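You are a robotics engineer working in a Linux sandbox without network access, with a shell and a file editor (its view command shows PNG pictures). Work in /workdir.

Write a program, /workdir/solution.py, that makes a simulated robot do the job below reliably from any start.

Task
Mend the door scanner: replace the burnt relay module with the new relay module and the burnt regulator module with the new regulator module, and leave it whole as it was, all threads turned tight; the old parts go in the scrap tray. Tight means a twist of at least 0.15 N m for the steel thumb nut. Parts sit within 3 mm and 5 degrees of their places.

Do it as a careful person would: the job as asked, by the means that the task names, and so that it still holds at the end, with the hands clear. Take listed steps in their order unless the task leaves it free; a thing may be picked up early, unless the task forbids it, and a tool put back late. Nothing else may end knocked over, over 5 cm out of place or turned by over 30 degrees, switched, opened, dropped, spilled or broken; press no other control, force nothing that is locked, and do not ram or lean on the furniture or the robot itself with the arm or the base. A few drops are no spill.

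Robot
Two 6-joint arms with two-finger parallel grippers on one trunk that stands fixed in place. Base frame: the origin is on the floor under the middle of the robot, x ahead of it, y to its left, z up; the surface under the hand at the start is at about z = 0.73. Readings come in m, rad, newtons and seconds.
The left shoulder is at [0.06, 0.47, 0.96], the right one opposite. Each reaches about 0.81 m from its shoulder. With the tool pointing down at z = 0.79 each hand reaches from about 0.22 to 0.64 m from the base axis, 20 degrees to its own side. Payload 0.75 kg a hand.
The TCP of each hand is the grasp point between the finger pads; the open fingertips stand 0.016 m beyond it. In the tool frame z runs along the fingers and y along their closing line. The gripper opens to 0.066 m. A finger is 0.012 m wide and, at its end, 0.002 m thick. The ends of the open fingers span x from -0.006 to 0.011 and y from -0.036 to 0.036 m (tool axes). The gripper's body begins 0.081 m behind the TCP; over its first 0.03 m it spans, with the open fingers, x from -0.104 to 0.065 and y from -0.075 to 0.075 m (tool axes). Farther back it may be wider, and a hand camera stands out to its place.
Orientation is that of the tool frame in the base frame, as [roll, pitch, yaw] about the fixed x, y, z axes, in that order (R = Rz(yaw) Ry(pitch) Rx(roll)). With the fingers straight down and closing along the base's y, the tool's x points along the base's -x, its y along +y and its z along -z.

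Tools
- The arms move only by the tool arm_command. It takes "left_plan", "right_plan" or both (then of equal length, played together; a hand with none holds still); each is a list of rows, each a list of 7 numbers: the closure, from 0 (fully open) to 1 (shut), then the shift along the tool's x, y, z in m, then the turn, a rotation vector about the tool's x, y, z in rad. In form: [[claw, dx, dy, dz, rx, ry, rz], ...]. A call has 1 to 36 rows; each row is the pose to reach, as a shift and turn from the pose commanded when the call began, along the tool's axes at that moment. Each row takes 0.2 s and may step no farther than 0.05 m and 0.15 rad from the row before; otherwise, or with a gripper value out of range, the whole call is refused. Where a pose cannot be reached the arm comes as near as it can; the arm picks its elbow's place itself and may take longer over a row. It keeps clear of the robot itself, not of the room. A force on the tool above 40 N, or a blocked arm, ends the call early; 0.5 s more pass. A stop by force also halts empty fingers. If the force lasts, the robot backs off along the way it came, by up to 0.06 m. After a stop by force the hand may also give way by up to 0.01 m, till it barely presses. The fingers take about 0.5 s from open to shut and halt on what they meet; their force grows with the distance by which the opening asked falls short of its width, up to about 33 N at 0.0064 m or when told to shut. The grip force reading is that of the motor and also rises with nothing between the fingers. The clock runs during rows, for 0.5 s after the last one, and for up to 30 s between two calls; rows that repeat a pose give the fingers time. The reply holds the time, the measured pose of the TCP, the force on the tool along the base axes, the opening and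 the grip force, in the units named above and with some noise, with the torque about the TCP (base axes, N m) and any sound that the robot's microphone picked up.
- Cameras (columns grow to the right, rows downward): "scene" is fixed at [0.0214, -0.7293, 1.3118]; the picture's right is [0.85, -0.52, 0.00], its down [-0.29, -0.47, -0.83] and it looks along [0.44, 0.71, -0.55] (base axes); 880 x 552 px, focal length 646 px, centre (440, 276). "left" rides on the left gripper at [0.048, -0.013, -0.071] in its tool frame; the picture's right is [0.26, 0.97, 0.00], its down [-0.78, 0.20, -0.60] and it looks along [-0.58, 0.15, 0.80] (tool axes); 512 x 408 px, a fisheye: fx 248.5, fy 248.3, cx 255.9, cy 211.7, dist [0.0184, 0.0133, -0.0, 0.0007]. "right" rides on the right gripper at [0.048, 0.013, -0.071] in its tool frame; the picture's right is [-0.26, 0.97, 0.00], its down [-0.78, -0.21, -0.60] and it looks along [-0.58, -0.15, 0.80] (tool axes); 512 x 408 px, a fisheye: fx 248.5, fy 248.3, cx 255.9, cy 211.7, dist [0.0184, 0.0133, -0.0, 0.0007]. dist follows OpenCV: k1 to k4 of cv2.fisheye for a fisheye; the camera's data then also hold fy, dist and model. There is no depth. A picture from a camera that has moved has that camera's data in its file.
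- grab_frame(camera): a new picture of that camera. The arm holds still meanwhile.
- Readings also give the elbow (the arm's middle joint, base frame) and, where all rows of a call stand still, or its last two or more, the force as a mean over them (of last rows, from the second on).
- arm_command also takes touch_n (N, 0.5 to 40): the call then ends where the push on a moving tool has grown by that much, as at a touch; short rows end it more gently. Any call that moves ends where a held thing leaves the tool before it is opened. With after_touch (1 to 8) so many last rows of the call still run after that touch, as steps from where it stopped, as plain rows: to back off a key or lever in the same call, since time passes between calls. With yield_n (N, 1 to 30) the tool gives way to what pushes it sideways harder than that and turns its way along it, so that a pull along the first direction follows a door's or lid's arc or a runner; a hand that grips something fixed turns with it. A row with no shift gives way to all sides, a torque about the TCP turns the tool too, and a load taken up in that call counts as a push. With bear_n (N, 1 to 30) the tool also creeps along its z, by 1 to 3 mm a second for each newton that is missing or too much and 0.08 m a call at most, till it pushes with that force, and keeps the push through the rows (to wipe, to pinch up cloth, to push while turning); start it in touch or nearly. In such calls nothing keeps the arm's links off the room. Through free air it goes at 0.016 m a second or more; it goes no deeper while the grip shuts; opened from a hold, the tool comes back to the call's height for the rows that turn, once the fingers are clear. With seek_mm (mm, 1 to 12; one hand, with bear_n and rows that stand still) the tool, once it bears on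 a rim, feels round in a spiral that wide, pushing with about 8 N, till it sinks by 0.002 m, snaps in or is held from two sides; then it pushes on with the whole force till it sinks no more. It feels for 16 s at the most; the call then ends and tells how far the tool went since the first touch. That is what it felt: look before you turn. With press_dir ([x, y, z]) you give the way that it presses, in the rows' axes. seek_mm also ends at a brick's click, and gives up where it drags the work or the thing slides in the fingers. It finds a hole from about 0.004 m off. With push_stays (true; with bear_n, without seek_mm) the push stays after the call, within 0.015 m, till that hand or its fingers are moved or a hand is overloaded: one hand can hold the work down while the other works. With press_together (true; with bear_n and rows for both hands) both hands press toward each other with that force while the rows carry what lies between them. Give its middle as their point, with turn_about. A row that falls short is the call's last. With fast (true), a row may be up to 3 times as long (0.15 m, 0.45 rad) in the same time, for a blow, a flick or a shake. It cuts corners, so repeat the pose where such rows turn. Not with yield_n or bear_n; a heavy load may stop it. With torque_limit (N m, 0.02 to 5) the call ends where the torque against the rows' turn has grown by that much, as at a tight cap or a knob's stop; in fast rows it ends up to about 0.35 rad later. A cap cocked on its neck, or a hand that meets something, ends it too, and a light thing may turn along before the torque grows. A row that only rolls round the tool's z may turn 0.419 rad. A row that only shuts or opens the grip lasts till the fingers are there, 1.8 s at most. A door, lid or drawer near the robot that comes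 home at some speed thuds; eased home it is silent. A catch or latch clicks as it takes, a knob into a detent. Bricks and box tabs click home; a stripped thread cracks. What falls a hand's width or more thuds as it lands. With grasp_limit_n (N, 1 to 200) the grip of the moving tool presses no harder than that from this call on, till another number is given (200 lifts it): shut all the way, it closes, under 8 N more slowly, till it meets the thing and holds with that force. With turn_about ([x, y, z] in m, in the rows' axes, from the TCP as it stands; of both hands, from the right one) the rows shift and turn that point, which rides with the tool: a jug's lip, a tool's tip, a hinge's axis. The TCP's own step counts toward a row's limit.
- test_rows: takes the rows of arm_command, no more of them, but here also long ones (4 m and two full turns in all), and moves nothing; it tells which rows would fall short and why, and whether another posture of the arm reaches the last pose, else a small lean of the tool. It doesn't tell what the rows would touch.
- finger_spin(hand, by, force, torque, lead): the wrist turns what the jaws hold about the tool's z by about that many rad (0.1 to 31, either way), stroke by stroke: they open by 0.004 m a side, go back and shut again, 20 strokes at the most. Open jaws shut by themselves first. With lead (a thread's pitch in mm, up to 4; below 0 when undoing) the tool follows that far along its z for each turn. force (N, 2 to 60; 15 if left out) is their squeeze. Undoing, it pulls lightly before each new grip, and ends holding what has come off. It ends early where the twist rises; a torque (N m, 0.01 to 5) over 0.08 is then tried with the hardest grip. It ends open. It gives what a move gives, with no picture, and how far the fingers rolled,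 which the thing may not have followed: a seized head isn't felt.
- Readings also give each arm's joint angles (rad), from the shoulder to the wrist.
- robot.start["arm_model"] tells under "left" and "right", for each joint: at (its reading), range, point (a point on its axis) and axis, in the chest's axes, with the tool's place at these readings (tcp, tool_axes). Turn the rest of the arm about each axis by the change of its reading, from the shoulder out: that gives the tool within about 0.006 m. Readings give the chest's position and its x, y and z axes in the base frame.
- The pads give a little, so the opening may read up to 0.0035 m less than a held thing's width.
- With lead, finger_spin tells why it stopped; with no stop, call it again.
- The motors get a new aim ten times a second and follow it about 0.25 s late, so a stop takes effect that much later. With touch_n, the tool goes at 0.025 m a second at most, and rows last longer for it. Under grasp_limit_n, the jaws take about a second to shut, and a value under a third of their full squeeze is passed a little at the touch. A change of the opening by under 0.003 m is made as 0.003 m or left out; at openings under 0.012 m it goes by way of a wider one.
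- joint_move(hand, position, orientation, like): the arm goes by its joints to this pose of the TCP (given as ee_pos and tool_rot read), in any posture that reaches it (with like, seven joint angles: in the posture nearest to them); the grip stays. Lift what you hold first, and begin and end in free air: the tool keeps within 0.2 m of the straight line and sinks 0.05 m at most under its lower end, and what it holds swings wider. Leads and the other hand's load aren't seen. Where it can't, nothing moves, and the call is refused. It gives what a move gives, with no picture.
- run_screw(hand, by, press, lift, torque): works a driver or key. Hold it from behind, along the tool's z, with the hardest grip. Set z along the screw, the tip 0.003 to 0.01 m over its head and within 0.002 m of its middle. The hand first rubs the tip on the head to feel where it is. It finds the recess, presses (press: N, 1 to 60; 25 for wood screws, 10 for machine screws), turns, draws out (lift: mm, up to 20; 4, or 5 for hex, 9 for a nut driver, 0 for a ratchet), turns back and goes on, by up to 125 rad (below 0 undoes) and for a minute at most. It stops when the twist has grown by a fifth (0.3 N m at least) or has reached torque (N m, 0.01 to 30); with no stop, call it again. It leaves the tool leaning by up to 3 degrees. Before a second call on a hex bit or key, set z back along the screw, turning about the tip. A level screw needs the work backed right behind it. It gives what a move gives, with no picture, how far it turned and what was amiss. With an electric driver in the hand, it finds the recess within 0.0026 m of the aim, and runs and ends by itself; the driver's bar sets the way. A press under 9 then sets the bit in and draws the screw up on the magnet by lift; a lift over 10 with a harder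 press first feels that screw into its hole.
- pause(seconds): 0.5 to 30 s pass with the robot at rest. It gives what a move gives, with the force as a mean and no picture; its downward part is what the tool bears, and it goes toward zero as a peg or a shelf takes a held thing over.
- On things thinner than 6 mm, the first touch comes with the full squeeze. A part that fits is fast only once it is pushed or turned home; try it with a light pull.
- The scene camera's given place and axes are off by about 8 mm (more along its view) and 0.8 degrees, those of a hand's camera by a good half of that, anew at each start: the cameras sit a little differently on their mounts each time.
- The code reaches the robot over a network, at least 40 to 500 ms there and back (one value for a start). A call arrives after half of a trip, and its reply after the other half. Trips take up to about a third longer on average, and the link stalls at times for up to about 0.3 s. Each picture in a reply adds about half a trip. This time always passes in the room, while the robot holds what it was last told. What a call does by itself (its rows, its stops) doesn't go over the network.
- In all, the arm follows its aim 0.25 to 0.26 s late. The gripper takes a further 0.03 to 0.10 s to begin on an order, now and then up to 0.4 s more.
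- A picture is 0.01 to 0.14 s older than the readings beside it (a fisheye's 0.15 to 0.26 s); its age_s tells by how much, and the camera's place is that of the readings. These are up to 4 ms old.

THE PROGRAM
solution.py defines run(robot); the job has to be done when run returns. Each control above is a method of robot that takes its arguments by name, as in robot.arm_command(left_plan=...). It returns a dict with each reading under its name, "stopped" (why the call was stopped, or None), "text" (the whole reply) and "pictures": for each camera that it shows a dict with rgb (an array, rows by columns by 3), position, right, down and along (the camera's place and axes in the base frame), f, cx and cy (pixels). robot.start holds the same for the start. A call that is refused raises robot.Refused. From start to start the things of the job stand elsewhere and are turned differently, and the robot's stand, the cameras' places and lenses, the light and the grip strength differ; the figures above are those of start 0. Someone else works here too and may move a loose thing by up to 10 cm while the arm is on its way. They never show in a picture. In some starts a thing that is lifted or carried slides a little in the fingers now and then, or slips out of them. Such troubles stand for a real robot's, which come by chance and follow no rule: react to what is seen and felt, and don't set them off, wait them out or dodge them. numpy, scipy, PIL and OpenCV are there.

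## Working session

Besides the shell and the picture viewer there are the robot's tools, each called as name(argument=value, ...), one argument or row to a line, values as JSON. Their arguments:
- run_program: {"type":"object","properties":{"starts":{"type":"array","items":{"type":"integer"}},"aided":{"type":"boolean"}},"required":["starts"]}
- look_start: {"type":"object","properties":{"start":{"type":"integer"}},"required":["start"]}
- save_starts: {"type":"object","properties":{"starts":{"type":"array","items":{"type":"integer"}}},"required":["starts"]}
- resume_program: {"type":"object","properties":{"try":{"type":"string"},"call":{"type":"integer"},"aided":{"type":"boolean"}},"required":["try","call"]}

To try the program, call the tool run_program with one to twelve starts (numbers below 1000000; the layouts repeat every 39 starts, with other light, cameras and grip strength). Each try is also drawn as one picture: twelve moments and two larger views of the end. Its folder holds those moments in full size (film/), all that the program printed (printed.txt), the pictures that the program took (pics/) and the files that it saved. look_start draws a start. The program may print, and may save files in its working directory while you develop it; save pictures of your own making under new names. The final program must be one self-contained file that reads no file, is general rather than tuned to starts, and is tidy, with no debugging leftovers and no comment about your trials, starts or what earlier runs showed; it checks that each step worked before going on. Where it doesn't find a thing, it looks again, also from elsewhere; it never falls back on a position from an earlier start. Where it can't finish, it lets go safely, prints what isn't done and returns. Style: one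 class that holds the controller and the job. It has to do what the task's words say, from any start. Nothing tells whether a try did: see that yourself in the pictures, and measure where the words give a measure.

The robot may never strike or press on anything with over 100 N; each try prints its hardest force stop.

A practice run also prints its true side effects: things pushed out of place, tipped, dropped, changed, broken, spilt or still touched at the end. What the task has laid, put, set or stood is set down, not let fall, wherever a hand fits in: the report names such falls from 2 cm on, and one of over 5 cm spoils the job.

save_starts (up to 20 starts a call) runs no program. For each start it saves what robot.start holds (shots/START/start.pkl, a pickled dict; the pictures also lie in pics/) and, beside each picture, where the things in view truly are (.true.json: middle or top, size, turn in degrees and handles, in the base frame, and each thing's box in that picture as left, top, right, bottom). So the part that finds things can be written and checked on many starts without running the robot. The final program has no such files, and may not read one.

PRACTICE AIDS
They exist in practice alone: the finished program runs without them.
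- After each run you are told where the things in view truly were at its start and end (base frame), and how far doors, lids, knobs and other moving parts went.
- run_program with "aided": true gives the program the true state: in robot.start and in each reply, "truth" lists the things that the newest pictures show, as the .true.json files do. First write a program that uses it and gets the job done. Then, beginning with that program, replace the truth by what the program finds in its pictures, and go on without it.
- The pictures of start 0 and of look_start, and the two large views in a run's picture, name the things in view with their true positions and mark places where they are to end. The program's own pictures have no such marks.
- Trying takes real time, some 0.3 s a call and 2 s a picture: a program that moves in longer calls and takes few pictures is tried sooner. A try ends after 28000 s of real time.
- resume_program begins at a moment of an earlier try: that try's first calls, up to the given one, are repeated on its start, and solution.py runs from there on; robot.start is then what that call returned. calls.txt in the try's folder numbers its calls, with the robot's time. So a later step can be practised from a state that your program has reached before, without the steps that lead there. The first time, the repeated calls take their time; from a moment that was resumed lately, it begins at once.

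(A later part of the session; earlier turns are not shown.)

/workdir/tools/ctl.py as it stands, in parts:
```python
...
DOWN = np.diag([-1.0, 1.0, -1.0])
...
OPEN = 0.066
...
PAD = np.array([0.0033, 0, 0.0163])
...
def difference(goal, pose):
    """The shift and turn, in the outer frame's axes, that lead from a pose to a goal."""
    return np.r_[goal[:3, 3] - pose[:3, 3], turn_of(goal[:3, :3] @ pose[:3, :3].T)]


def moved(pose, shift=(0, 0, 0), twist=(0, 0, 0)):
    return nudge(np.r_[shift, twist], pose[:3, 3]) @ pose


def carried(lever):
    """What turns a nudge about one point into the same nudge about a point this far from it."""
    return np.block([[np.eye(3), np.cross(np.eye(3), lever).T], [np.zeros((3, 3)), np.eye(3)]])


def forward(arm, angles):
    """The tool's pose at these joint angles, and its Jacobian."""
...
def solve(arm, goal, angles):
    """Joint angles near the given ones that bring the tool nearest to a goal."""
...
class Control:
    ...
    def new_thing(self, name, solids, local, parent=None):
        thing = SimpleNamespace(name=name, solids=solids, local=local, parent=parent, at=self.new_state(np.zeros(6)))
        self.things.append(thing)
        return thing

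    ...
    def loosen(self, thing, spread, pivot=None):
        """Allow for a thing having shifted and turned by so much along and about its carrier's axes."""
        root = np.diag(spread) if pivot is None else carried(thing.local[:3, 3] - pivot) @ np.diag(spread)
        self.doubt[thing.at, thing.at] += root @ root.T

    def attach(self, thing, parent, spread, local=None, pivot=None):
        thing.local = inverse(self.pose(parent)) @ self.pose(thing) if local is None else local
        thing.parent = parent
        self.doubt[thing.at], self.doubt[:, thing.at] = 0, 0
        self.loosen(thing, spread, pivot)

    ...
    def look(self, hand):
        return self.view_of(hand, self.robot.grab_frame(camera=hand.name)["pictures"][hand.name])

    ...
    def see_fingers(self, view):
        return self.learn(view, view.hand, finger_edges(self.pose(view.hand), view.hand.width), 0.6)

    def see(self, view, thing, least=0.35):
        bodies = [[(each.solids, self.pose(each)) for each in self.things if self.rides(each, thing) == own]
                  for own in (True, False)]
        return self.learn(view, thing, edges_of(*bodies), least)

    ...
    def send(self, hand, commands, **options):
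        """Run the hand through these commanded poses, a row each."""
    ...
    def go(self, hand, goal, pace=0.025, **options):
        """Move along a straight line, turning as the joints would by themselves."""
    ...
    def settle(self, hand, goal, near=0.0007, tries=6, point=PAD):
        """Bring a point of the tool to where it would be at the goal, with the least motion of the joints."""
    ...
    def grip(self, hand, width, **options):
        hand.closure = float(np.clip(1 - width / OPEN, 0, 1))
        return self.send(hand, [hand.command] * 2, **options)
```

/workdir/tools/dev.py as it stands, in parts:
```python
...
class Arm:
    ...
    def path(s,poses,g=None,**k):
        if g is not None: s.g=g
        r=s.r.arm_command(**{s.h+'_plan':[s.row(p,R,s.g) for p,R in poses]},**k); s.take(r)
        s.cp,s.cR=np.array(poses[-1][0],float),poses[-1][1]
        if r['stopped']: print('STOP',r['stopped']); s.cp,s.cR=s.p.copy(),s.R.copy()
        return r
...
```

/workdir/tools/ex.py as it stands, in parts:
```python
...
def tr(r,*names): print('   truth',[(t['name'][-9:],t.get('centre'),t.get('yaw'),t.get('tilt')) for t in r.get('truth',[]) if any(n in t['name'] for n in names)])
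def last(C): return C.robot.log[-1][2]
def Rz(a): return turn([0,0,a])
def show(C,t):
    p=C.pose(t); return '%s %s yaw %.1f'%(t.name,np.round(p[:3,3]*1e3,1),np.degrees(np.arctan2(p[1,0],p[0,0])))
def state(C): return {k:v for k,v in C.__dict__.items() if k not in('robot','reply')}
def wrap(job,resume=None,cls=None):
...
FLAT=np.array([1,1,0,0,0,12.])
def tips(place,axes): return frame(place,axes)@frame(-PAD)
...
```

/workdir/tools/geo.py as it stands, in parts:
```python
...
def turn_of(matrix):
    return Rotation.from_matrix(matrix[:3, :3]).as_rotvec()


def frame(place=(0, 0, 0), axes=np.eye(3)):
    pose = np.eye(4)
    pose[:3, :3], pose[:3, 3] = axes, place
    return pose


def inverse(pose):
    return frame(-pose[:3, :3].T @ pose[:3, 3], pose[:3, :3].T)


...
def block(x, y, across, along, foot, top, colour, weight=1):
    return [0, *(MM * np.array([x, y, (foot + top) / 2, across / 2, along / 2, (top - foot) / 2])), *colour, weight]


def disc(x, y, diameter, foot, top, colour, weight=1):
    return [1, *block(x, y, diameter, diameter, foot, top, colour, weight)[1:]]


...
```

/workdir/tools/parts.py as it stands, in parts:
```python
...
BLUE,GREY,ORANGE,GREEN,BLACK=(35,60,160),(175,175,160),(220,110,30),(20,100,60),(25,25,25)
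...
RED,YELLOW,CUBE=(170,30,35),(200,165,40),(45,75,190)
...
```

View /workdir/view/m1.png

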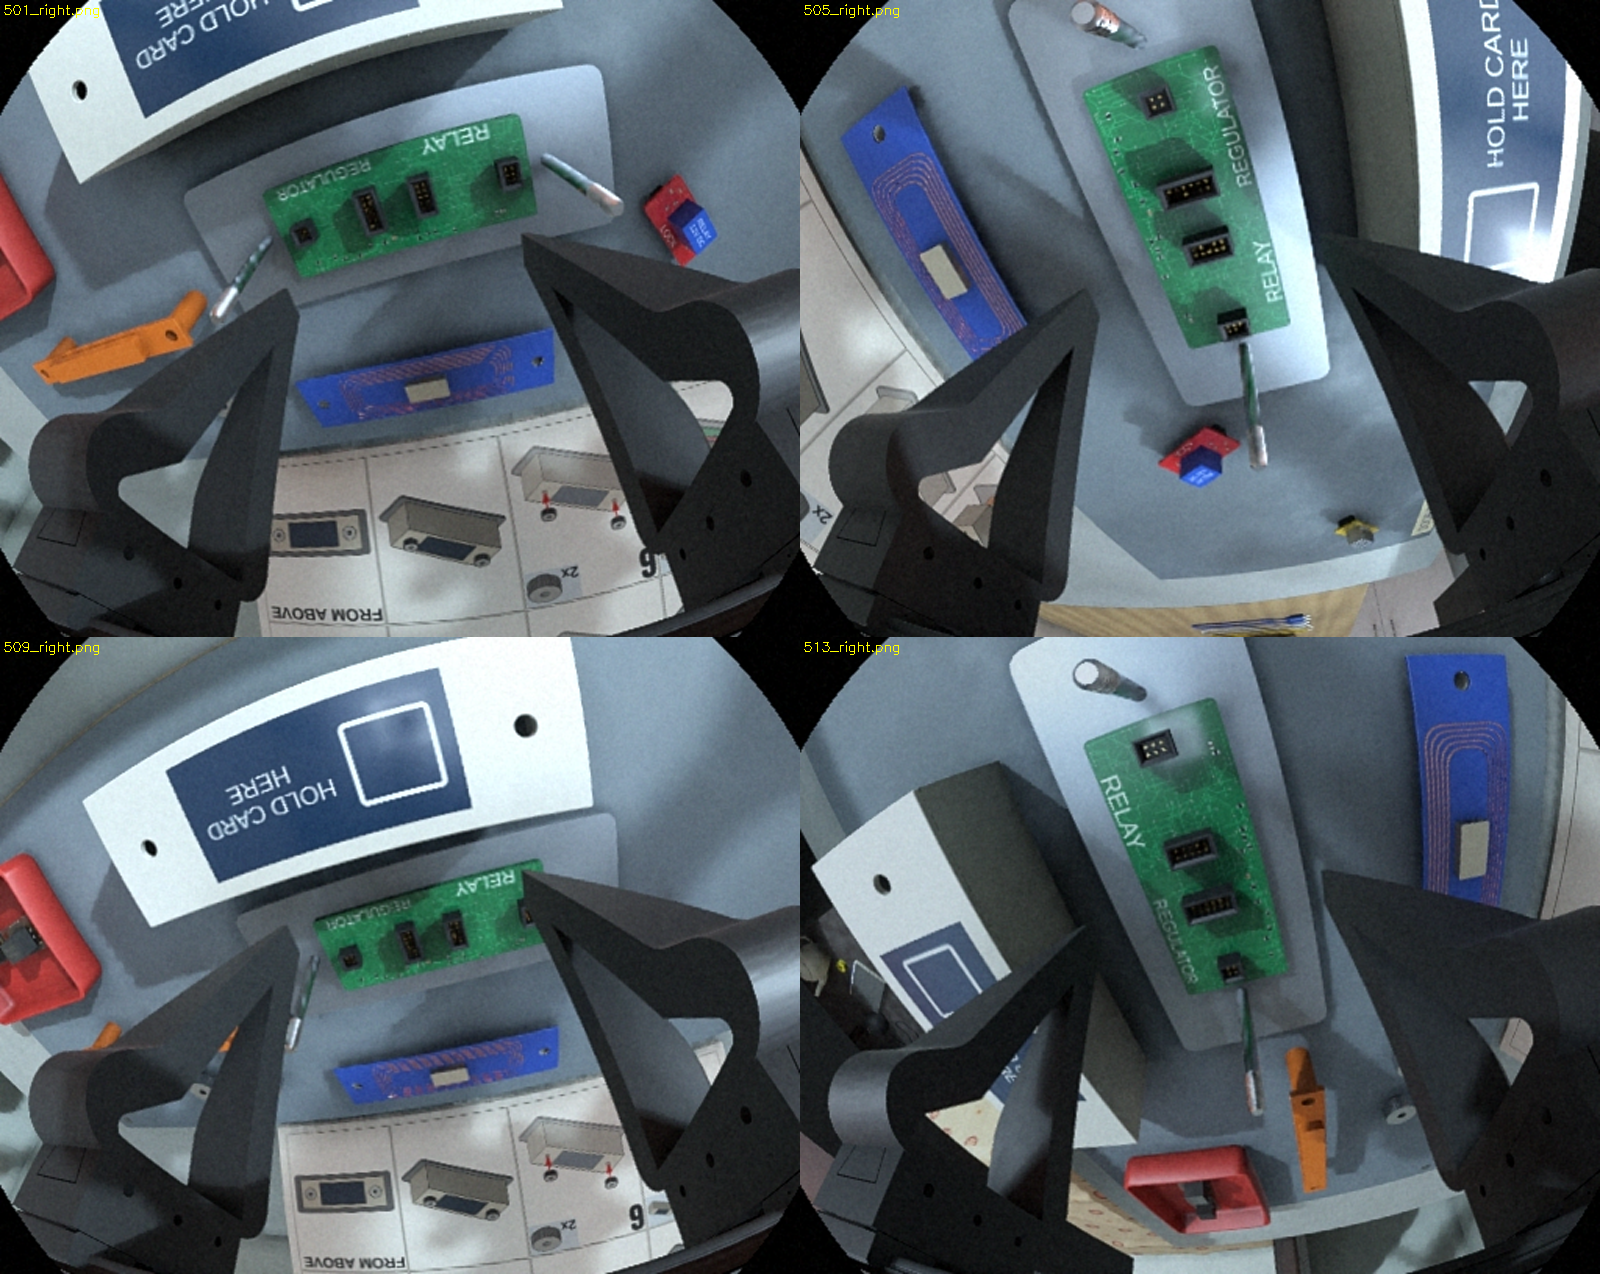

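```bash
cd /workdir; cat >> tools/parts.py <<'EOF'
RELAY=np.array([block(0,0,26,48,8,9.6,RED),block(1.8,0,15.6,19.6,9.6,24,CUBE),block(0,18.5,8.1,5.6,0,8,BLACK),block(0,-18.5,13.2,5.6,0,8,BLACK)])
REG=np.array([block(0,0,24,42,8,9.6,YELLOW),block(2.1,3.1,15,18,9.6,24,(150,150,150),0.3),disc(3.1,-13,7.5,9.6,21,(70,70,130),0.5),block(0,15.5,15.7,5.6,0,8,BLACK),block(0,-15.5,5.6,5.6,0,8,BLACK)])
EOF
cat >> tools/ex.py <<'EOF'
STIFF=np.array([80,330,230,50,100,10.])
def heard(r): return [l for l in r['text'].split('\n') if 'heard' in l]
def truth_of(r,name):
    t=[t for t in r.get('truth',[]) if name in t['name']]
    return [(e['centre'],e['yaw'],e['tilt']) for e in t]
def press(C,H,base,force,point=PAD):
    pose,J=forward(H.arm,H.angles); J=carried(pose[:3,:3]@point)@J
    q=solve(H.arm,base,H.angles)+J[:3].T@np.array(force,float)/STIFF
    return C.send(H,[forward(H.arm,q)[0]]*2,fast=True)
def rel(C,a,b):
    p=inverse(C.pose(b))@C.pose(a); return np.round(np.r_[p[:3,3]*1e3,np.degrees(turn_of(p))],1)
EOF
cat > solution.py <<'EOF'
import sys; sys.path.insert(0,'/workdir/tools')
from ex import *
def pick(C,H,t,g,opening,force=200):
    G=lambda z: moved(C.pose(t)@g,[0,0,z])
    H.closure=1-opening/OPEN
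    C.go(H,G(.07)); v=C.look(H); C.see_fingers(v); print('see',C.see(v,t),show(C,t))
    C.go(H,G(.025)); print('see',C.see(C.look(H),t),show(C,t))
    C.settle(H,G(0)); print('see',C.see(C.look(H),t),show(C,t))
    C.settle(H,G(0)); C.grip(H,0,grasp_limit_n=force); print('width',H.width)
    C.attach(t,H,np.array([.0015,.0015,.001,.03,.03,.05]))
    C.go(H,moved(C.pose(H),[0,0,.07])); print('in hand',C.see(C.look(H),t),np.round(difference(inverse(t.local),g)*1e3,1))
def job(C,robot):
    L,H=C.hands; P,K,*N=C.things
    A=C.new_thing('relay',RELAY,frame([.443,.014,.741],Rz(np.radians(126)))); B=C.new_thing('reg',REG,frame([.341,.181,.741],Rz(np.radians(216))))
    for t in (A,B): C.loosen(t,np.array([.004,.004,.0003,0,0,.05]))
    C.go(H,tips([.36,-.25,.90],Rz(np.pi/2)@DOWN))
    for t,c,to in ((A,(.0018,0,.012),(.30,.03)),(B,(.0021,.0031,.012),(.26,-.02))):
        g=tips(c,Rz(-np.pi/2)@DOWN)
        pick(C,L,t,g,.036)
        goal=frame([*to,.741]); W=lambda z: moved(goal,[0,0,z])@inverse(t.local)
        C.go(L,W(.07)); C.go(L,W(.01)); C.settle(L,W(0)); C.grip(L,.036); C.attach(t,None,.002*FLAT); t.local[2,3]=.741; t.local[:3,:3]=np.eye(3); C.go(L,moved(C.pose(L),[0,0,.08])); C.look(L); tr(last(C),'new')
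    C.go(L,tips([.36,.25,.90],Rz(-np.pi/2)@DOWN))
    for t,c,y in ((B,(.0021,.0031,.012),-.029),(A,(.0018,0,.012),.028)):
        g=tips(c,Rz(np.sign(-y)*np.pi/2)@DOWN)
        C.go(H,moved(C.pose(t)@g,[0,0,.12])); pick(C,H,t,g,.036)
        C.go(H,moved(C.pose(H),[0,0,.02]))
        W=lambda z: C.pose(P)@frame([0,y,.010+z])@inverse(t.local)
        C.loosen(P,.001*FLAT)
        for z in (.08,.04,.015):
            C.go(H,W(z)); v=C.look(H); print('see',C.see(v,P),C.see(v,t),show(C,P),rel(C,t,P))
        C.settle(H,W(.011),near=.0005); v=C.look(H); print('see',C.see(v,P),C.see(v,t),show(C,P),rel(C,t,P)); tr(last(C),'new','plate')
        C.settle(H,W(.010),near=.0005); print(rel(C,t,P),H.force)
        r=C.go(H,W(.003),pace=.002,free=False); print(rel(C,t,P),H.force,heard(r)); v=C.look(H); tr(last(C),'new','plate')
        base=H.command
        for f in (3,6,9,12,16,20,25,30):
            r=press(C,H,base,[0,0,-f]); print(f,rel(C,t,P),H.force,heard(r),r['stopped'])
            if heard(r): break
        v=C.look(H); tr(last(C),'new','plate')
        C.send(H,[base]*2,fast=True); C.grip(H,.036); C.attach(t,P,np.array([.001,.001,.002,.02,.02,.02]),frame([0,y,.010])); C.go(H,moved(C.pose(H),[0,0,.03]))
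        print('seated',C.see(C.look(H),t),rel(C,t,P)); C.go(H,moved(C.pose(H),[0,0,.08])); C.look(H); tr(last(C),'new','plate')
run=wrap(job,'/workdir/runs/016_start2/state.pkl')
EOF
```

```text
(no output)
```

resume_program(
  try="016_start2",
  call=458,
  aided=true,
)

```text
start 2: the program ran to its end; ended at 797 s after 137 calls; force stops 0; side effects: none; picture: runs/017_start2/film.png
truly, at the start (base frame, m): scanner cover middle [0.418, -0.115, 0.774], turned -90.0 degrees; new relay module middle [0.392, 0.037, 0.753], turned 49.0 degrees; new regulator module middle [0.341, 0.181, 0.753], turned 126.0 degrees; steel thumb nut middle [0.418, -0.049, 0.808], turned -90.0 degrees; steel thumb nut middle [0.418, -0.181, 0.808], turned -90.0 degrees; door scrap top [0.329, -0.415, 0.745], turned -90.0 degrees; scanner back plate middle [0.418, -0.115, 0.776], turned -90.0 degrees; scrap tray middle [0.329, -0.415, 0.755], turned -90.0 degrees; grey project board middle [0.406, -0.115, 0.735], turned -90.0 degrees; leaflet middle [0.682, -0.102, 0.863], turned -91.0 degrees
truly, at the end (base frame, m): module clamp middle [0.426, -0.316, 0.76], turned -91.0 degrees; coil board middle [0.514, -0.138, 0.748], turned -90.0 degrees; scanner cover middle [0.314, -0.145, 0.768], turned -90.0 degrees; new relay module middle [0.402, -0.095, 0.763], turned -88.0 degrees; new regulator module middle [0.404, -0.152, 0.764], turned -87.0 degrees; steel thumb nut middle [0.495, -0.328, 0.748], turned 161.0 degrees; steel thumb nut middle [0.497, -0.269, 0.748], turned 161.0 degrees; burnt relay module middle [0.326, -0.385, 0.757], turned -91.0 degrees; burnt regulator module middle [0.322, -0.436, 0.757], turned -90.0 degrees; door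 scrap top [0.329, -0.415, 0.745], turned -90.0 degrees; scanner back plate middle [0.403, -0.123, 0.776], turned -88.0 degrees; grey project board middle [0.406, -0.115, 0.735], turned -90.0 degrees; leaflet middle [0.682, -0.102, 0.863], turned -91.0 degrees; scrap tray middle [0.329, -0.415, 0.755], turned -90.0 degrees; blue plug middle [0.424, 0.642, 0.736], turned 90.0 degrees
.3  -0.2] [ 0.8  1.1 28.8] [] None
25 [  1.  -28.9  17.4   0.4  -0.2  -0.1] [ 1.5  2.  32.2] [] None
30 [  1.  -28.9  17.3   0.4  -0.3  -0.1] [ 1.4  2.4 36. ] [] None
   truth [('ay module', [0.3, 0.032, 0.753], -91.0, 0), ('or module', [0.405, -0.152, 0.77], -88.0, 1), ('ack plate', [0.403, -0.123, 0.776], -88.0, 0)]
seated 0.754563159999879 [ -0.  -28.9  12.1   0.2  -0.    0.4]
   truth [('ay module', [0.3, 0.032, 0.753], -91.0, 0), ('or module', [0.404, -0.152, 0.764], -87.0, 0), ('ack plate', [0.403, -0.123, 0.776], -88.0, 0)]
see 0.7905050495193024 relay [299.9  29.2 741. ] yaw -0.2
see 0.8345437458551155 relay [300.   29.2 741. ] yaw -0.3
   settle 6 [-0.   0.8  0.3  3.3 -1.5 -1. ]
see 0.7943640080569824 relay [300.1  29.2 741. ] yaw -0.2
   settle 0 [ 0.4  0.5  0.4  2.9 -1.3 -0.4]
width 0.0144
in hand 0.8362717644265647 [-0.  -0.4 -0.   3.4 -8.  -5.5]
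see 0.7944411732310742 0.8295251736029362 plate [ 404.8 -125.6  741. ] yaw 2.7 [ 0.6 32.2 94.9  0.3  0.  -0.2]
see 0.8111648031453627 0.830868643726717 plate [ 404.6 -125.7  741. ] yaw 2.6 [-1.  28.1 52.6  0.3  0.1 -0.3]
see 0.7724240681275575 0.7845985543374953 plate [ 404.7 -125.7  741. ] yaw 2.5 [-1.  28.  25.8 -0.3  0.1  0.4]
   settle 0 [ 0.2 -0.1  0.3 -1.7 -1.3 -0.5]
see 0.774805223235125 0.81224342899359 plate [ 404.7 -125.8  741. ] yaw 2.5 [-0.4 28.3 20.7  0.1  0.1  0.1]
   truth [('ay module', [0.402, -0.095, 0.773], -88.0, 1), ('or module', [0.404, -0.152, 0.764], -87.0, 0), ('ack plate', [0.403, -0.123, 0.776], -88.0, 0)]
   settle 3 [ 0.2  0.2  0.6 -5.2  0.4 -0.1]
[-0.2 27.9 19.4  0.3 -0.   0. ] [0.7 1.  2.7]
[ 0.1 27.6 13.   0.   0.2 -0. ] [-2.5 -4.5  1.7] []
   truth [('ay module', [0.402, -0.096, 0.765], -88.0, 1), ('or module', [0.404, -0.152, 0.764], -87.0, 0), ('ack plate', [0.403, -0.123, 0.776], -88.0, 0)]
3 [ 0.4 28.1 12.8  0.2  0.1  0.1] [-0.6 -1.6  2.8] [] None
6 [ 0.7 28.2 11.6  0.2  0.1  0.1] [ 0.5 -1.   6.8] [] None
9 [ 0.7 28.2 11.4  0.2  0.1  0.1] [1.3 0.9 8.8] [] None
12 [ 0.8 28.2 11.2  0.2 -0.   0.1] [ 0.9  0.  13.5] [] None
16 [ 0.4 27.9 10.3  0.3 -0.1  0.2] [ 2.8  3.2 17.5] ['heard: snap'] None
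   truth [('ay module', [0.402, -0.096, 0.763], -88.0, 1), ('or module', [0.404, -0.152, 0.764], -87.0, 0), ('ack plate', [0.403, -0.123, 0.776], -88.0, 0)]
seated 0.8231514446251758 [ 0.  28.4 11.3 -0.   1.  -0.1]
   truth [('ay module', [0.402, -0.095, 0.763], -88.0, 0), ('or module', [0.404, -0.152, 0.764], -87.0, 0), ('ack plate', [0.403, -0.123, 0.776], -88.0, 0)]
calls 137
```

```bash
cd /workdir; head -60 runs/017_start2/printed.txt; cd runs/017_start2/pics; ls *.png | tr '\n' ' '
```

```text
see 0.778331353799584 relay [444.1  12.7 741. ] yaw 127.3
see 0.7704406232002573 relay [443.3  12.8 741.1] yaw 127.0
   settle 6 [ 2.3 -1.8  2.7 -6.4 -9.6  0.6]
see 0.6796797769201347 relay [443.1  13.  741.1] yaw 127.0
   settle 2 [ 0.  -0.6  0.4 -1.6 -1.9  2.8]
width 0.0144
in hand 0.7730955763612748 [ 0.  -0.4 -0.1  0.1 -8.8 -1.2]
   settle 6 [-0.1  0.7 -0.8 -0.1  0.2 -0.4]
   truth [('ay module', [0.3, 0.032, 0.753], -91.0, 0), ('or module', [0.341, 0.181, 0.753], 126.0, 0)]
see 0.4113314561025617 reg [341.3 179.1 741. ] yaw -143.1
see 0.4634299207381437 reg [341.1 179.  741. ] yaw -143.3
   settle 2 [ 0.1 -0.6 -0.   0.4 -5.6  1.6]
see 0.48126490636911357 reg [341. 179. 741.] yaw -143.3
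   settle 0 [-0.2 -0.4  0.1  0.3 -5.4 -0.3]
width 0.0137
in hand 0.6465279792935732 [-0.1  0.5  0.5 -4.7 -1.3  2.8]
   settle 1 [ 0.   0.5 -0.4  3.  -0.7  5. ]
   truth [('ay module', [0.3, 0.032, 0.753], -91.0, 0), ('or module', [0.259, -0.017, 0.753], -91.0, 0)]
see 0.42080640088256976 reg [260.1 -19.5 741. ] yaw -0.1
see 0.38975598112406457 reg [260.  -19.6 741. ] yaw -0.2
   settle 2 [ 0.5 -0.5  0.2  1.2  0.8 -3. ]
see 0.46230291188479716 reg [259.9 -19.6 741. ] yaw -0.1
   settle 1 [ 0.3 -0.7 -0.3  0.2  2.3 -4. ]
width 0.0137
in hand 0.7532546339735553 [-0.   1.2  0.3 -7.7 -7.  -3.5]
see 0.8168656516104617 0.626493139039293 plate [ 405.1 -125.1  741. ] yaw 2.6 [  1.3 -26.3  94.4   0.8   0.    0.3]
see 0.7973776459901196 0.6662675300642279 plate [ 405.1 -125.2  741. ] yaw 2.5 [ -1.8 -27.6  49.9   0.4  -0.1   0.2]
see 0.777127705607776 0.7469739217885412 plate [ 405.1 -125.3  741. ] yaw 2.5 [ -1.6 -30.8  24.1  -0.4   0.2  -0.2]
   settle 6 [-1.  -0.5 -1.4 -1.4 -0.4 -0.8]
see 0.783414604229027 0.7418190287328196 plate [ 405.2 -125.3  741. ] yaw 2.5 [  1.2 -28.2  22.2   0.1  -0.1   0.2]
   truth [('ay module', [0.3, 0.032, 0.753], -91.0, 0), ('or module', [0.405, -0.151, 0.775], -88.0, 1), ('ack plate', [0.403, -0.124, 0.776], -88.0, 0)]
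   settle 1 [-0.2 -0.1 -0.3 -0.  -0.2 -1.3]
[  0.2 -28.9  20.3   0.    0.    0.1] [1.5 1.1 2. ]
[  1.  -28.4  18.1   0.1  -0.1   0.2] [-1.7 -1.5 12.3] []
   truth [('ay module', [0.3, 0.032, 0.753], -91.0, 0), ('or module', [0.405, -0.151, 0.771], -88.0, 1), ('ack plate', [0.403, -0.124, 0.776], -88.0, 0)]
3 [  1.2 -28.3  17.9   0.3  -0.3   0.2] [-1.5 -2.4 20.2] [] None
6 [  1.1 -28.4  17.9   0.3  -0.3   0.2] [-0.4 -0.8 18.5] [] None
9 [  1.1 -28.4  17.8   0.3  -0.3   0.2] [-0.5 -1.3 21.3] [] None
12 [  1.1 -28.4  17.8   0.3  -0.3   0.1] [-1.9 -2.2 20.7] [] None
16 [  1.  -28.5  17.7   0.3  -0.3   0.1] [-1.4 -2.6 24. ] [] None
20 [  0.9 -28.7  17.5   0.3  -0.3  -0.2] [ 0.8  1.1 28.8] [] None
25 [  1.  -28.9  17.4   0.4  -0.2  -0.1] [ 1.5  2.  32.2] [] None
30 [  1.  -28.9  17.3   0.4  -0.3  -0.1] [ 1.4  2.4 36. ] [] None
   truth [('ay module', [0.3, 0.032, 0.753], -91.0, 0), ('or module', [0.405, -0.152, 0.77], -88.0, 1), ('ack plate', [0.403, -0.123, 0.776], -88.0, 0)]
seated 0.754563159999879 [ -0.  -28.9  12.1   0.2  -0.    0.4]
   truth [('ay module', [0.3, 0.032, 0.753], -91.0, 0), ('or module', [0.404, -0.152, 0.764], -87.0, 0), ('ack plate', [0.403, -0.123, 0.776], -88.0, 0)]
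see 0.7905050495193024 relay [299.9  29.2 741. ] yaw -0.2
see 0.8345437458551155 relay [300.   29.2 741. ] yaw -0.3
   settle 6 [-0.   0.8  0.3  3.3 -1.5 -1. ]
see 0.7943640080569824 relay [300.1  29.2 741. ] yaw -0.2
   settle 0 [ 0.4  0.5  0.4  2.9 -1.3 -0.4]
width 0.0144
in hand 0.8362717644265647 [-0.  -0.4 -0.   3.4 -8.  -5.5]
see 0.7944411732310742 0.8295251736029362 plate [ 404.8 -125.6  741. ] yaw 2.7 [ 0.6 32.2 94.9  0.3  0.  -0.2]
see 0.8111648031453627 0.830868643726717 plate [ 404.6 -125.7  741. ] yaw 2.6 [-1.  28.1 52.6  0.3  0.1 -0.3]
see 0.7724240681275575 0.7845985543374953 plate [ 404.7 -125.7  741. ] yaw 2.5 [-1.  28.  25.8 -0.3  0.1  0.4]
   settle 0 [ 0.2 -0.1  0.3 -1.7 -1.3 -0.5]
see 0.774805223235125 0.81224342899359 plate [ 404.7 -125.8  741. ] yaw 2.5 [-0.4 28.3 20.7  0.1  0.1  0.1]
   truth [('ay module', [0.402, -0.095, 0.773], -88.0, 1), ('or module', [0.404, -0.152, 0.764], -87.0, 0), ('ack plate', [0.403, -0.123, 0.776], -88.0, 0)]
   settle 3 [ 0.2  0.2  0.6 -5.2  0.4 -0.1]
520_left.png 522_left.png 530_left.png 535_left.png 548_left.png 550_left.png 552_left.png 556_left.png 559_left.png 566_left.png 571_right.png 573_right.png 577_right.png 581_right.png 584_right.png 586_right.png 588_right.png 596_right.png 599_right.png 609_right.png 613_right.png 615_right.png 618_right.png 620_right.png 628_right.png 631_right.png 634_right.png 636_right.png 638_right.png 640_right.png 645_right.png 652_right.png 656_right.png 658_right.png 
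```

```bash
cd /workdir
tail -2 runs/017_start2/calls.txt
cat >> tools/ex.py <<'EOF'
def pick(C,H,t,g,opening,force=200,rise=.07):
    G=lambda z: moved(C.pose(t)@g,[0,0,z])
    H.closure=1-opening/OPEN
    C.go(H,G(.07)); v=C.look(H); C.see_fingers(v); print('see',C.see(v,t),show(C,t))
    C.go(H,G(.025)); print('see',C.see(C.look(H),t),show(C,t))
    C.settle(H,G(0)); C.grip(H,0,grasp_limit_n=force); print('width',H.width)
    C.attach(t,H,np.array([.0015,.0015,.001,.03,.03,.05]))
    C.go(H,moved(C.pose(H),[0,0,rise])); print('in hand',C.see(C.look(H),t),np.round(difference(inverse(t.local),g)*1e3,1))
EOF
cat > solution.py <<'EOF'
import sys; sys.path.insert(0,'/workdir/tools')
from ex import *
def job(C,robot):
    L,H=C.hands; P,K,N1,N2,CO,CL,O1,O2,A,B=C.things
    R=Rz(np.pi/2)@DOWN
    H.closure=1; W=lambda z: C.pose(P)@tips([.002,-.029,z],R)
    C.go(H,W(.10)); C.go(H,W(.045)); C.settle(H,W(.037)); C.go(H,W(.034),pace=.002,free=False); base=H.command
    for f in (3,6,9,12,16,20,25,30):
        r=press(C,H,base,[0,0,-f]); print(f,rel(C,H,P),H.force,heard(r),r['stopped'])
        if heard(r): break
    C.send(H,[base]*2,fast=True); C.go(H,W(.10)); C.look(H); tr(last(C),'new','plate')
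    for t,gz,opening,force,touch,seat in ((CL,.028,.04,200,.071,.006),(CO,.0105,.036,200,.071,.039),(K,.039,.066,20,.020,.006)):
        print('=====',t.name)
        g=tips([0,0,gz],R); C.loosen(t,.002*FLAT)
        C.go(H,moved(C.pose(t)@g,[0,0,.12-gz])); pick(C,H,t,g,opening,force,.09)
        W=lambda z,o=(0,0): C.pose(P)@frame([*o,z])@inverse(t.local)
        C.loosen(P,.001*FLAT)
        for z in (.09,touch+.007):
            C.go(H,W(z)); v=C.look(H); print('see',C.see(v,P),C.see(v,t),show(C,P),rel(C,t,P))
        for n,o in enumerate([(0,0),(0,0),(.001,0),(0,.001),(-.001,0),(0,-.001),(.002,0),(0,.002),(-.002,0),(0,-.002)]):
            C.settle(H,W(touch+.002,o),near=.0005); print(rel(C,t,P),H.force)
            r=C.go(H,W(touch-.004,o),pace=.002,free=False); print('  try',n,rel(C,t,P),H.force,heard(r))
            C.loosen(t,np.array([.0003,.0003,.0003,.003,.02,.003]),PAD)
            v=C.look(H); print('  see',C.see(v,P),C.see(v,t),rel(C,t,P)); tr(last(C),t.name,'plate')
            if rel(C,t,P)[2]<touch*1e3-2.5 and abs(rel(C,t,P)[3])<1: break
        else: return
        r=C.go(H,W(seat-.001),pace=.005,free=False); print('  down',rel(C,t,P),H.force,heard(r))
        C.grip(H,opening); C.attach(t,P,np.array([.001,.001,.002,.02,.02,.02]),frame([0,0,seat])); C.go(H,moved(C.pose(H),[0,0,.05]))
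        print('seated',C.see(C.look(H),t),rel(C,t,P)); C.go(H,moved(C.pose(H),[0,0,.04])); tr(last(C),t.name,'plate')
run=wrap(job,'/workdir/runs/017_start2/state.pkl')
EOF
```

```text
594 797.2 s arm_command
595 797.3 s grab_frame
```

resume_program(
  try="017_start2",
  call=595,
  aided=true,
)

```text
start 2: the program ran to its end; ended at 920 s after 110 calls; force stops 0; side effects: none; picture: runs/018_start2/film.png
truly, at the start (base frame, m): scanner cover middle [0.418, -0.115, 0.774], turned -90.0 degrees; new relay module middle [0.392, 0.037, 0.753], turned 49.0 degrees; new regulator module middle [0.341, 0.181, 0.753], turned 126.0 degrees; steel thumb nut middle [0.418, -0.049, 0.808], turned -90.0 degrees; steel thumb nut middle [0.418, -0.181, 0.808], turned -90.0 degrees; door scrap top [0.329, -0.415, 0.745], turned -90.0 degrees; scanner back plate middle [0.418, -0.115, 0.776], turned -90.0 degrees; scrap tray middle [0.329, -0.415, 0.755], turned -90.0 degrees; grey project board middle [0.406, -0.115, 0.735], turned -90.0 degrees; leaflet middle [0.682, -0.102, 0.863], turned -91.0 degrees
truly, at the end (base frame, m): module clamp middle [0.404, -0.123, 0.766], turned -88.0 degrees; coil board middle [0.403, -0.124, 0.787], turned -88.0 degrees; scanner cover middle [0.404, -0.123, 0.774], turned -88.0 degrees; new relay module middle [0.402, -0.095, 0.763], turned -88.0 degrees; new regulator module middle [0.404, -0.152, 0.763], turned -88.0 degrees; steel thumb nut middle [0.495, -0.328, 0.748], turned 161.0 degrees; steel thumb nut middle [0.497, -0.269, 0.748], turned 161.0 degrees; scanner back plate middle [0.403, -0.123, 0.776], turned -88.0 degrees; grey project board middle [0.406, -0.115, 0.735], turned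 -90.0 degrees; leaflet middle [0.682, -0.102, 0.863], turned -91.0 degrees; scrap tray middle [0.329, -0.415, 0.755], turned -90.0 degrees; blue plug middle [0.424, 0.642, 0.736], turned 90.0 degrees
0.6
   settle 1 [ 0.  -0.6 -0.2 -2.1  3.1 -1.7]
width 0.013
in hand 0.8287591247047696 [0.1 1.2 0.2 0.1 7.1 2.1]
see 1.0 0.8904588257585254 plate [ 405.  -125.5  741. ] yaw 2.6 [-0.7  0.6 89.3  0.4 -0.3 -0.1]
see 1.0 0.8746168420825685 plate [ 405.  -125.5  741. ] yaw 2.6 [ 0.1 -1.2 79.7  0.   0.2 -0.1]
   settle 5 [ 0.1 -0.3 -0.8  1.8 -2.9  0.3]
[-0.2  0.2 73.8 -0.1  0.2 -0. ] [-1.9 -2.  -1.7]
  try 0 [-0.5  0.1 66.6 -0.2  0.3 -0. ] [-0.3 -0.8  2.2] []
  see 1.0 0.8479237830943487 [-0.6  0.  66.8 -0.2  0.3  0.1]
   truth [('oil board', [0.403, -0.123, 0.815], -88.0, 1), ('ack plate', [0.403, -0.123, 0.776], -88.0, 0)]
  down [ 1.   0.4 39.   0.   0.1 -0.1] [ 0.  -1.1  3.8] []
seated 0.8304106811835216 [-0.2 -0.1 39.   0.3  0.1  0. ]
   truth [('oil board', [0.403, -0.124, 0.787], -88.0, 0), ('ack plate', [0.403, -0.123, 0.776], -88.0, 0)]
===== cover
see 0.9507167940968079 cover [ 315.4 -147.2  741. ] yaw 0.5
see 0.9301694317729668 cover [ 315.4 -147.3  741. ] yaw 0.6
   settle 6 [-0.4 -1.1 -0.7  1.4  1.1  3.5]
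width 0.0572
in hand 0.9283723266264883 [ 0.  -0.4  0.2 -7.1 -1.8 -1.7]
see 0.0 0.9184667041938702 plate [ 404.9 -125.9  741. ] yaw 2.6 [-2.3  1.  89.4  0.   0.3  0.3]
see 0.0 0.8653626955477646 plate [ 404.9 -125.9  741. ] yaw 2.6 [-1.  -0.3 26.9  0.2  0.2  0.1]
   settle 6 [ 0.2 -0.9  0.2 -0.3  3.1  1.2]
[-0.1  0.9 21.8  0.  -0.2 -0.1] [-1.6 -0.8 -1.1]
  try 0 [ 1.7  1.3 19.   0.2 -0.4 -0.3] [-2.1 -2.6  8.2] []
  see 0.0 0.863857934468597 [ 1.6  1.3 19.1  0.1 -0.4 -0.2]
   truth [('ner cover', [0.405, -0.122, 0.787], -88.0, 1), ('ack plate', [0.403, -0.123, 0.776], -88.0, 0)]
   settle 4 [-0.1 -0.1  0.5  5.2  0.8  1.6]
[ 0.1 -0.1 21.5 -0.3 -0.  -0.1] [ 2.1  2.5 -3.4]
  try 1 [ 1.   2.1 19.9  0.4 -0.3  0. ] [1.3 1.3 3.2] []
  see 0.0 0.863921822863892 [ 1.1  2.  19.8  0.1 -0.3  0. ]
   truth [('ner cover', [0.404, -0.122, 0.788], -88.0, 0), ('ack plate', [0.403, -0.123, 0.776], -88.0, 0)]
   settle 3 [ 0.2  0.1 -0.4  1.7  3.1 -6.9]
[ 0.9 -0.2 22.4 -0.1 -0.2  0.4] [-2.4 -2.3 -0.1]
  try 2 [ 0.4  0.6 15.5  0.2 -0.  -0.5] [-1.4 -0.8  0.4] []
  see 0.5076923076923078 0.8689882164328221 [ 0.3  0.9 15.5  0.2 -0.1 -0.6]
   truth [('ner cover', [0.404, -0.123, 0.784], -88.0, 0), ('ack plate', [0.403, -0.123, 0.776], -88.0, 0)]
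  down [ 0.6  0.8  5.8  0.2 -0.2  0.1] [0.2 0.7 3.6] []
seated 0.8784109348005243 [ 0.1  0.5  5.7 -0.   0.3  0.1]
   truth [('ner cover', [0.404, -0.123, 0.774], -88.0, 0), ('ack plate', [0.403, -0.123, 0.776], -88.0, 0)]
calls 110
```

```bash
cd /workdir; cat runs/018_start2/printed.txt
```

```text
   settle 0 [-0.3  0.7 -0.1  1.9  0.4  0.7]
3 [   2.9  -25.6   51.  -126.9  127.3   -0.2] [ 0.1 -1.7 12.7] [] None
6 [   3.   -25.7   50.9 -126.9  127.3    0. ] [-2.  -2.9 13.5] [] None
9 [   3.1  -25.8   50.6 -127.   127.1   -0. ] [-2.2 -1.7 15.5] [] None
12 [   2.9  -25.9   50.2 -127.   127.1   -0.1] [-1.2 -0.8 19.6] ['heard: snap'] None
   truth [('ay module', [0.402, -0.095, 0.763], -88.0, 0), ('or module', [0.404, -0.152, 0.763], -88.0, 0), ('ack plate', [0.403, -0.123, 0.776], -88.0, 0)]
===== clamp
see 0.7522505741507416 clamp [ 429.9 -318.1  741. ] yaw -0.1
see 0.7120289746016523 clamp [ 429.7 -318.2  741. ] yaw -0.1
   settle 2 [ 0.4  0.1 -0.2  5.5 -3.5 -0.4]
width 0.0169
in hand 0.6885576592035856 [ 0.2  1.   0.4 -4.9  6.6 -0.1]
see 0.8000092688595432 0.6957894746363412 plate [ 405.2 -125.6  741. ] yaw 2.6 [-4.1 -0.  86.1 -0.4  0.2 -0.1]
see 0.7331260549615354 0.678387029126727 plate [ 405.1 -125.5  741. ] yaw 2.6 [-1.1 -0.  77.2 -0.1 -0.1 -0.2]
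   settle 6 [-0.7 -0.4 -0.2  4.2  0.8  1.2]
[ 0.7  0.3 73.2 -0.2 -0.  -0.1] [ 5.6  5.2 -2.7]
  try 0 [ 0.   0.8 65.2  0.   0.2 -0. ] [0.9 0.3 1.6] []
  see 0.7344114930669139 0.6855635218621486 [-0.2  0.8 65.1  0.   0.2  0. ]
   truth [('ule clamp', [0.403, -0.123, 0.826], -88.0, 1), ('ack plate', [0.403, -0.123, 0.776], -88.0, 0)]
  down [ 0.7 -0.4  5.5 -0.2  0.1 -0.1] [0.9 1.5 9. ] []
seated 0.47411915890128553 [ 0.5 -0.   5.9  0.   0.6 -0. ]
   truth [('ule clamp', [0.404, -0.123, 0.766], -88.0, 0), ('ack plate', [0.403, -0.123, 0.776], -88.0, 0)]
===== coil
see 0.6709925261304135 coil [ 515.8 -139.4  741. ] yaw 0.6
see 0.6868863098074238 coil [ 515.6 -139.6  741. ] yaw 0.6
   settle 1 [ 0.  -0.6 -0.2 -2.1  3.1 -1.7]
width 0.013
in hand 0.8287591247047696 [0.1 1.2 0.2 0.1 7.1 2.1]
see 1.0 0.8904588257585254 plate [ 405.  -125.5  741. ] yaw 2.6 [-0.7  0.6 89.3  0.4 -0.3 -0.1]
see 1.0 0.8746168420825685 plate [ 405.  -125.5  741. ] yaw 2.6 [ 0.1 -1.2 79.7  0.   0.2 -0.1]
   settle 5 [ 0.1 -0.3 -0.8  1.8 -2.9  0.3]
[-0.2  0.2 73.8 -0.1  0.2 -0. ] [-1.9 -2.  -1.7]
  try 0 [-0.5  0.1 66.6 -0.2  0.3 -0. ] [-0.3 -0.8  2.2] []
  see 1.0 0.8479237830943487 [-0.6  0.  66.8 -0.2  0.3  0.1]
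   truth [('oil board', [0.403, -0.123, 0.815], -88.0, 1), ('ack plate', [0.403, -0.123, 0.776], -88.0, 0)]
  down [ 1.   0.4 39.   0.   0.1 -0.1] [ 0.  -1.1  3.8] []
seated 0.8304106811835216 [-0.2 -0.1 39.   0.3  0.1  0. ]
   truth [('oil board', [0.403, -0.124, 0.787], -88.0, 0), ('ack plate', [0.403, -0.123, 0.776], -88.0, 0)]
===== cover
see 0.9507167940968079 cover [ 315.4 -147.2  741. ] yaw 0.5
see 0.9301694317729668 cover [ 315.4 -147.3  741. ] yaw 0.6
   settle 6 [-0.4 -1.1 -0.7  1.4  1.1  3.5]
width 0.0572
in hand 0.9283723266264883 [ 0.  -0.4  0.2 -7.1 -1.8 -1.7]
see 0.0 0.9184667041938702 plate [ 404.9 -125.9  741. ] yaw 2.6 [-2.3  1.  89.4  0.   0.3  0.3]
see 0.0 0.8653626955477646 plate [ 404.9 -125.9  741. ] yaw 2.6 [-1.  -0.3 26.9  0.2  0.2  0.1]
   settle 6 [ 0.2 -0.9  0.2 -0.3  3.1  1.2]
[-0.1  0.9 21.8  0.  -0.2 -0.1] [-1.6 -0.8 -1.1]
  try 0 [ 1.7  1.3 19.   0.2 -0.4 -0.3] [-2.1 -2.6  8.2] []
  see 0.0 0.863857934468597 [ 1.6  1.3 19.1  0.1 -0.4 -0.2]
   truth [('ner cover', [0.405, -0.122, 0.787], -88.0, 1), ('ack plate', [0.403, -0.123, 0.776], -88.0, 0)]
   settle 4 [-0.1 -0.1  0.5  5.2  0.8  1.6]
[ 0.1 -0.1 21.5 -0.3 -0.  -0.1] [ 2.1  2.5 -3.4]
  try 1 [ 1.   2.1 19.9  0.4 -0.3  0. ] [1.3 1.3 3.2] []
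  see 0.0 0.863921822863892 [ 1.1  2.  19.8  0.1 -0.3  0. ]
   truth [('ner cover', [0.404, -0.122, 0.788], -88.0, 0), ('ack plate', [0.403, -0.123, 0.776], -88.0, 0)]
   settle 3 [ 0.2  0.1 -0.4  1.7  3.1 -6.9]
[ 0.9 -0.2 22.4 -0.1 -0.2  0.4] [-2.4 -2.3 -0.1]
  try 2 [ 0.4  0.6 15.5  0.2 -0.  -0.5] [-1.4 -0.8  0.4] []
  see 0.5076923076923078 0.8689882164328221 [ 0.3  0.9 15.5  0.2 -0.1 -0.6]
   truth [('ner cover', [0.404, -0.123, 0.784], -88.0, 0), ('ack plate', [0.403, -0.123, 0.776], -88.0, 0)]
  down [ 0.6  0.8  5.8  0.2 -0.2  0.1] [0.2 0.7 3.6] []
seated 0.8784109348005243 [ 0.1  0.5  5.7 -0.   0.3  0.1]
   truth [('ner cover', [0.404, -0.123, 0.774], -88.0, 0), ('ack plate', [0.403, -0.123, 0.776], -88.0, 0)]
calls 110
```

```bash
cd /workdir; cat runs/014_start2/solution.py; cat runs/013_start2/solution.py; tail -1 runs/018_start2/calls.txt; head -70 runs/014_start2/printed.txt
```

```text
import sys; sys.path.insert(0,'/workdir/tools')
from ex import *
def job(C,robot):
    L,H=C.hands; P,K,*N=C.things
    B=C.new_thing('clamp',CLAMP,frame([0,0,.006]),P); C.loosen(B,0.0005*FLAT)
    H.closure=0.45
    G=lambda z: C.pose(P)@tips([0,0,z],Rz(np.pi/2)@DOWN)
    C.go(H,G(.10)); v=C.look(H); print('place',C.see(v,P),C.see(v,B),show(C,P),show(C,B))
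    C.settle(H,G(.055)); print('place',C.see(C.look(H),P),show(C,P))
    C.settle(H,G(.034)); brief(C.grip(H,0,grasp_limit_n=20),'right')
    for z in (.05,.07,.09,.115):
        brief(C.go(H,G(z),pace=0.008),'right'); C.look(H); tr(last(C),'plate','clamp')
    D=lambda z: frame([0.43,-0.32,0.741-.006])@tips([0,0,z],Rz(np.pi/2)@DOWN)
    C.go(H,D(.15)); C.go(H,D(.045)); C.settle(H,D(.034),tries=2); C.grip(H,0.04); C.go(H,D(.15)); C.look(H); tr(last(C),'clamp')
    C.attach(B,None,0.002*FLAT,frame([0.43,-0.32,0.741])); H.closure=0
    for yaw,d in ((0,[0,0,.078]),(np.pi/2,[0,0.0,.05]),(2.6,[-.03,0,.078]),(0,[-.05,0,.08]),(-np.pi/2,[0,0.0,.05]),(0,[0,.145,.04]),(1.0,[0,.145,.03]),(-1.5,[-.01,.145,.03])):
        C.go(H,moved(C.pose(H),[0,0,0.83-C.pose(H)[2,3]+.015])); g=tips(apply(C.pose(P),d),Rz(yaw)@DOWN); C.go(H,moved(g,[0,0,0.845-g[2,3]])); C.go(H,g); C.look(H)
    C.go(H,moved(C.pose(H),[0,0,.08]))
run=wrap(job,'/workdir/runs/013_start2/state.pkl')
import sys; sys.path.insert(0,'/workdir/tools')
from ex import *
def job(C,robot):
    L,H=C.hands; P,K,*N=C.things
    P.solids=PLATE
    C.attach(K,None,0.002*FLAT,frame([0.315,-0.15,0.741]))
    B=C.new_thing('coil',COIL,frame([0,0,.039]),P); C.loosen(B,0.0005*FLAT)
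    H.closure=0.5
    G=lambda z: C.pose(P)@tips([0,0,z],Rz(np.pi/2)@DOWN)
    C.go(H,G(.10)); v=C.look(H); print('place',C.see(v,P),C.see(v,B),show(C,P),show(C,B))
    C.settle(H,G(.062)); print('place',C.see(C.look(H),P),show(C,P))
    C.settle(H,G(.0495)); brief(C.grip(H,0,grasp_limit_n=20),'right')
    for z in (.06,.08,.11):
        brief(C.go(H,G(z),pace=0.008),'right'); C.look(H); tr(last(C),'coil','plate','clamp')
    D=lambda z: frame([0.515,-0.14,0.741-.039])@tips([0,0,z],Rz(np.pi/2)@DOWN)
    C.go(H,D(.15)); C.go(H,D(.06)); C.settle(H,D(.0495),tries=2); C.grip(H,0.04); C.go(H,D(.15)); C.look(H); tr(last(C),'coil')
    C.attach(B,None,0.002*FLAT,frame([0.515,-0.14,0.741])); H.closure=0
    for yaw,d in ((0,[0,0,.085]),(np.pi/2,[0,0,.08]),(2.6,[-.03,0,.085]),(0,[-.05,0,.08]),(0,[.06,0,.08]),(-np.pi/2,[0,0,.08])):
        C.go(H,tips(apply(C.pose(P),d),Rz(yaw)@DOWN)); C.look(H)
        print([t for t in last(C)['truth'] if 'burnt' in t['name'] or 'clamp' in t['name']])
run=wrap(job,'/workdir/runs/011_start2/state.pkl')
705 920.0 s arm_command
place 0.7455355905257485 0.5526039306964494 plate [ 412.5 -117.1  741. ] yaw 3.1 clamp [ 412.4 -116.8  747. ] yaw 3.2
   settle 3 [-0.1 -0.1 -0.1  1.5 -2.6  0.1]
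place 0.6625614910020935 plate [ 412.5 -117.1  741. ] yaw 3.2
   settle 1 [-0.4 -0.   0.  -0.3 -0.9  1.2]
    time_s: 343.7 | ee_pos: [0.4103, -0.1112, 0.7901] | tool_rot: [-3.127, -0.007, -1.464] | wrist_force: [0.2, 0.5, 2.3] | mean force: [0.34, 0.11, 2.32] | wrist_torque: [0.03, 0.02, -0.01] | width: 0.0173 | grip_force: 18.7 | joint angles: [0.803, 0.724, 0.0, 1.391, -0.017, 1.021, -0.866]
    time_s: 345.3 | ee_pos: [0.4108, -0.1107, 0.8072] | tool_rot: [-3.124, -0.005, -1.463] | wrist_force: [-1.3, -0.5, -4.8] | wrist_torque: [0.14, -0.09, 0.05] | width: 0.0173 | grip_force: 18.4 | joint angles: [0.803, 0.695, 0.0, 1.382, -0.017, 1.054, -0.867]
   truth [('ule clamp', [0.411, -0.115, 0.784], -87.0, 0), ('ack plate', [0.411, -0.115, 0.776], -87.0, 0)]
    time_s: 347.0 | ee_pos: [0.4108, -0.1107, 0.8252] | tool_rot: [-3.126, -0.007, -1.462] | wrist_force: [0.6, 0.1, -4.3] | wrist_torque: [0.07, -0.08, 0.02] | width: 0.0173 | grip_force: 18.0 | joint angles: [0.803, 0.667, 0.0, 1.368, -0.017, 1.1, -0.869]
   truth [('ule clamp', [0.411, -0.115, 0.802], -87.0, 0), ('ack plate', [0.411, -0.115, 0.776], -87.0, 0)]
    time_s: 348.8 | ee_pos: [0.4113, -0.1106, 0.8457] | tool_rot: [-3.124, -0.007, -1.462] | wrist_force: [0.5, -0.1, -3.9] | wrist_torque: [0.05, -0.1, 0.05] | width: 0.0173 | grip_force: 18.7 | joint angles: [0.805, 0.635, 0.0, 1.349, -0.017, 1.148, -0.869]
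   truth [('ule clamp', [0.411, -0.114, 0.822], -87.0, 0), ('ack plate', [0.411, -0.115, 0.776], -87.0, 0)]
    time_s: 350.7 | ee_pos: [0.4113, -0.1103, 0.873] | tool_rot: [-3.119, -0.002, -1.471] | wrist_force: [1.4, 1.0, -4.0] | wrist_torque: [0.12, -0.06, -0.01] | width: 0.0173 | grip_force: 19.1 | joint angles: [0.805, 0.595, 0.0, 1.325, -0.017, 1.206, -0.86]
   truth [('ule clamp', [0.411, -0.114, 0.85], -88.0, 1), ('ack plate', [0.411, -0.115, 0.776], -87.0, 0)]
   settle 0 [ 0.2 -0.5  0.6 -0.7 -1.2  3. ]
   truth [('ule clamp', [0.426, -0.316, 0.76], -91.0, 0)]
calls 45
Traceback (most recent call last):
  File "/workdir/tools/ex.py", line 19, in run
    try: job(C,robot)
         ~~~^^^^^^^^^
  File "solution.py", line 17, in job
    C.go(H,moved(C.pose(H),[0,0,0.83-C.pose(H)[2,3]+.015])); g=tips(apply(C.pose(P),d),Rz(yaw)@DOWN); C.go(H,moved(g,[0,0,0.845-g[2,3]])); C.go(H,g); C.look(H)
                                                                                                      ~~~~^^^^^^^^^^^^^^^^^^^^^^^^^^^^^^^
  File "/workdir/tools/ctl.py", line 298, in go
    return self.follow(hand, path, **options)
           ~~~~~~~~~~~^^^^^^^^^^^^^^^^^^^^^^^
  File "/workdir/tools/ctl.py", line 262, in follow
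    reply = self.send(hand, commands[first:first + 36], fast=True, **options)
  File "/workdir/tools/ctl.py", line 249, in send
    reply = self.read(self.robot.arm_command(**{f"{hand.name}_plan": rows}, **options))
                      ~~~~~~~~~~~~~~~~~~~~~~^^^^^^^^^^^^^^^^^^^^^^^^^^^^^^^^^^^^^^^^^^
  File "/workdir/tools/dev.py", line 19, in g
    r=f(**k); s.n+=1; s.log.append((name,k,s._strip(r))); return r
Refused: row 7 steps farther than a row can; nothing moved
```

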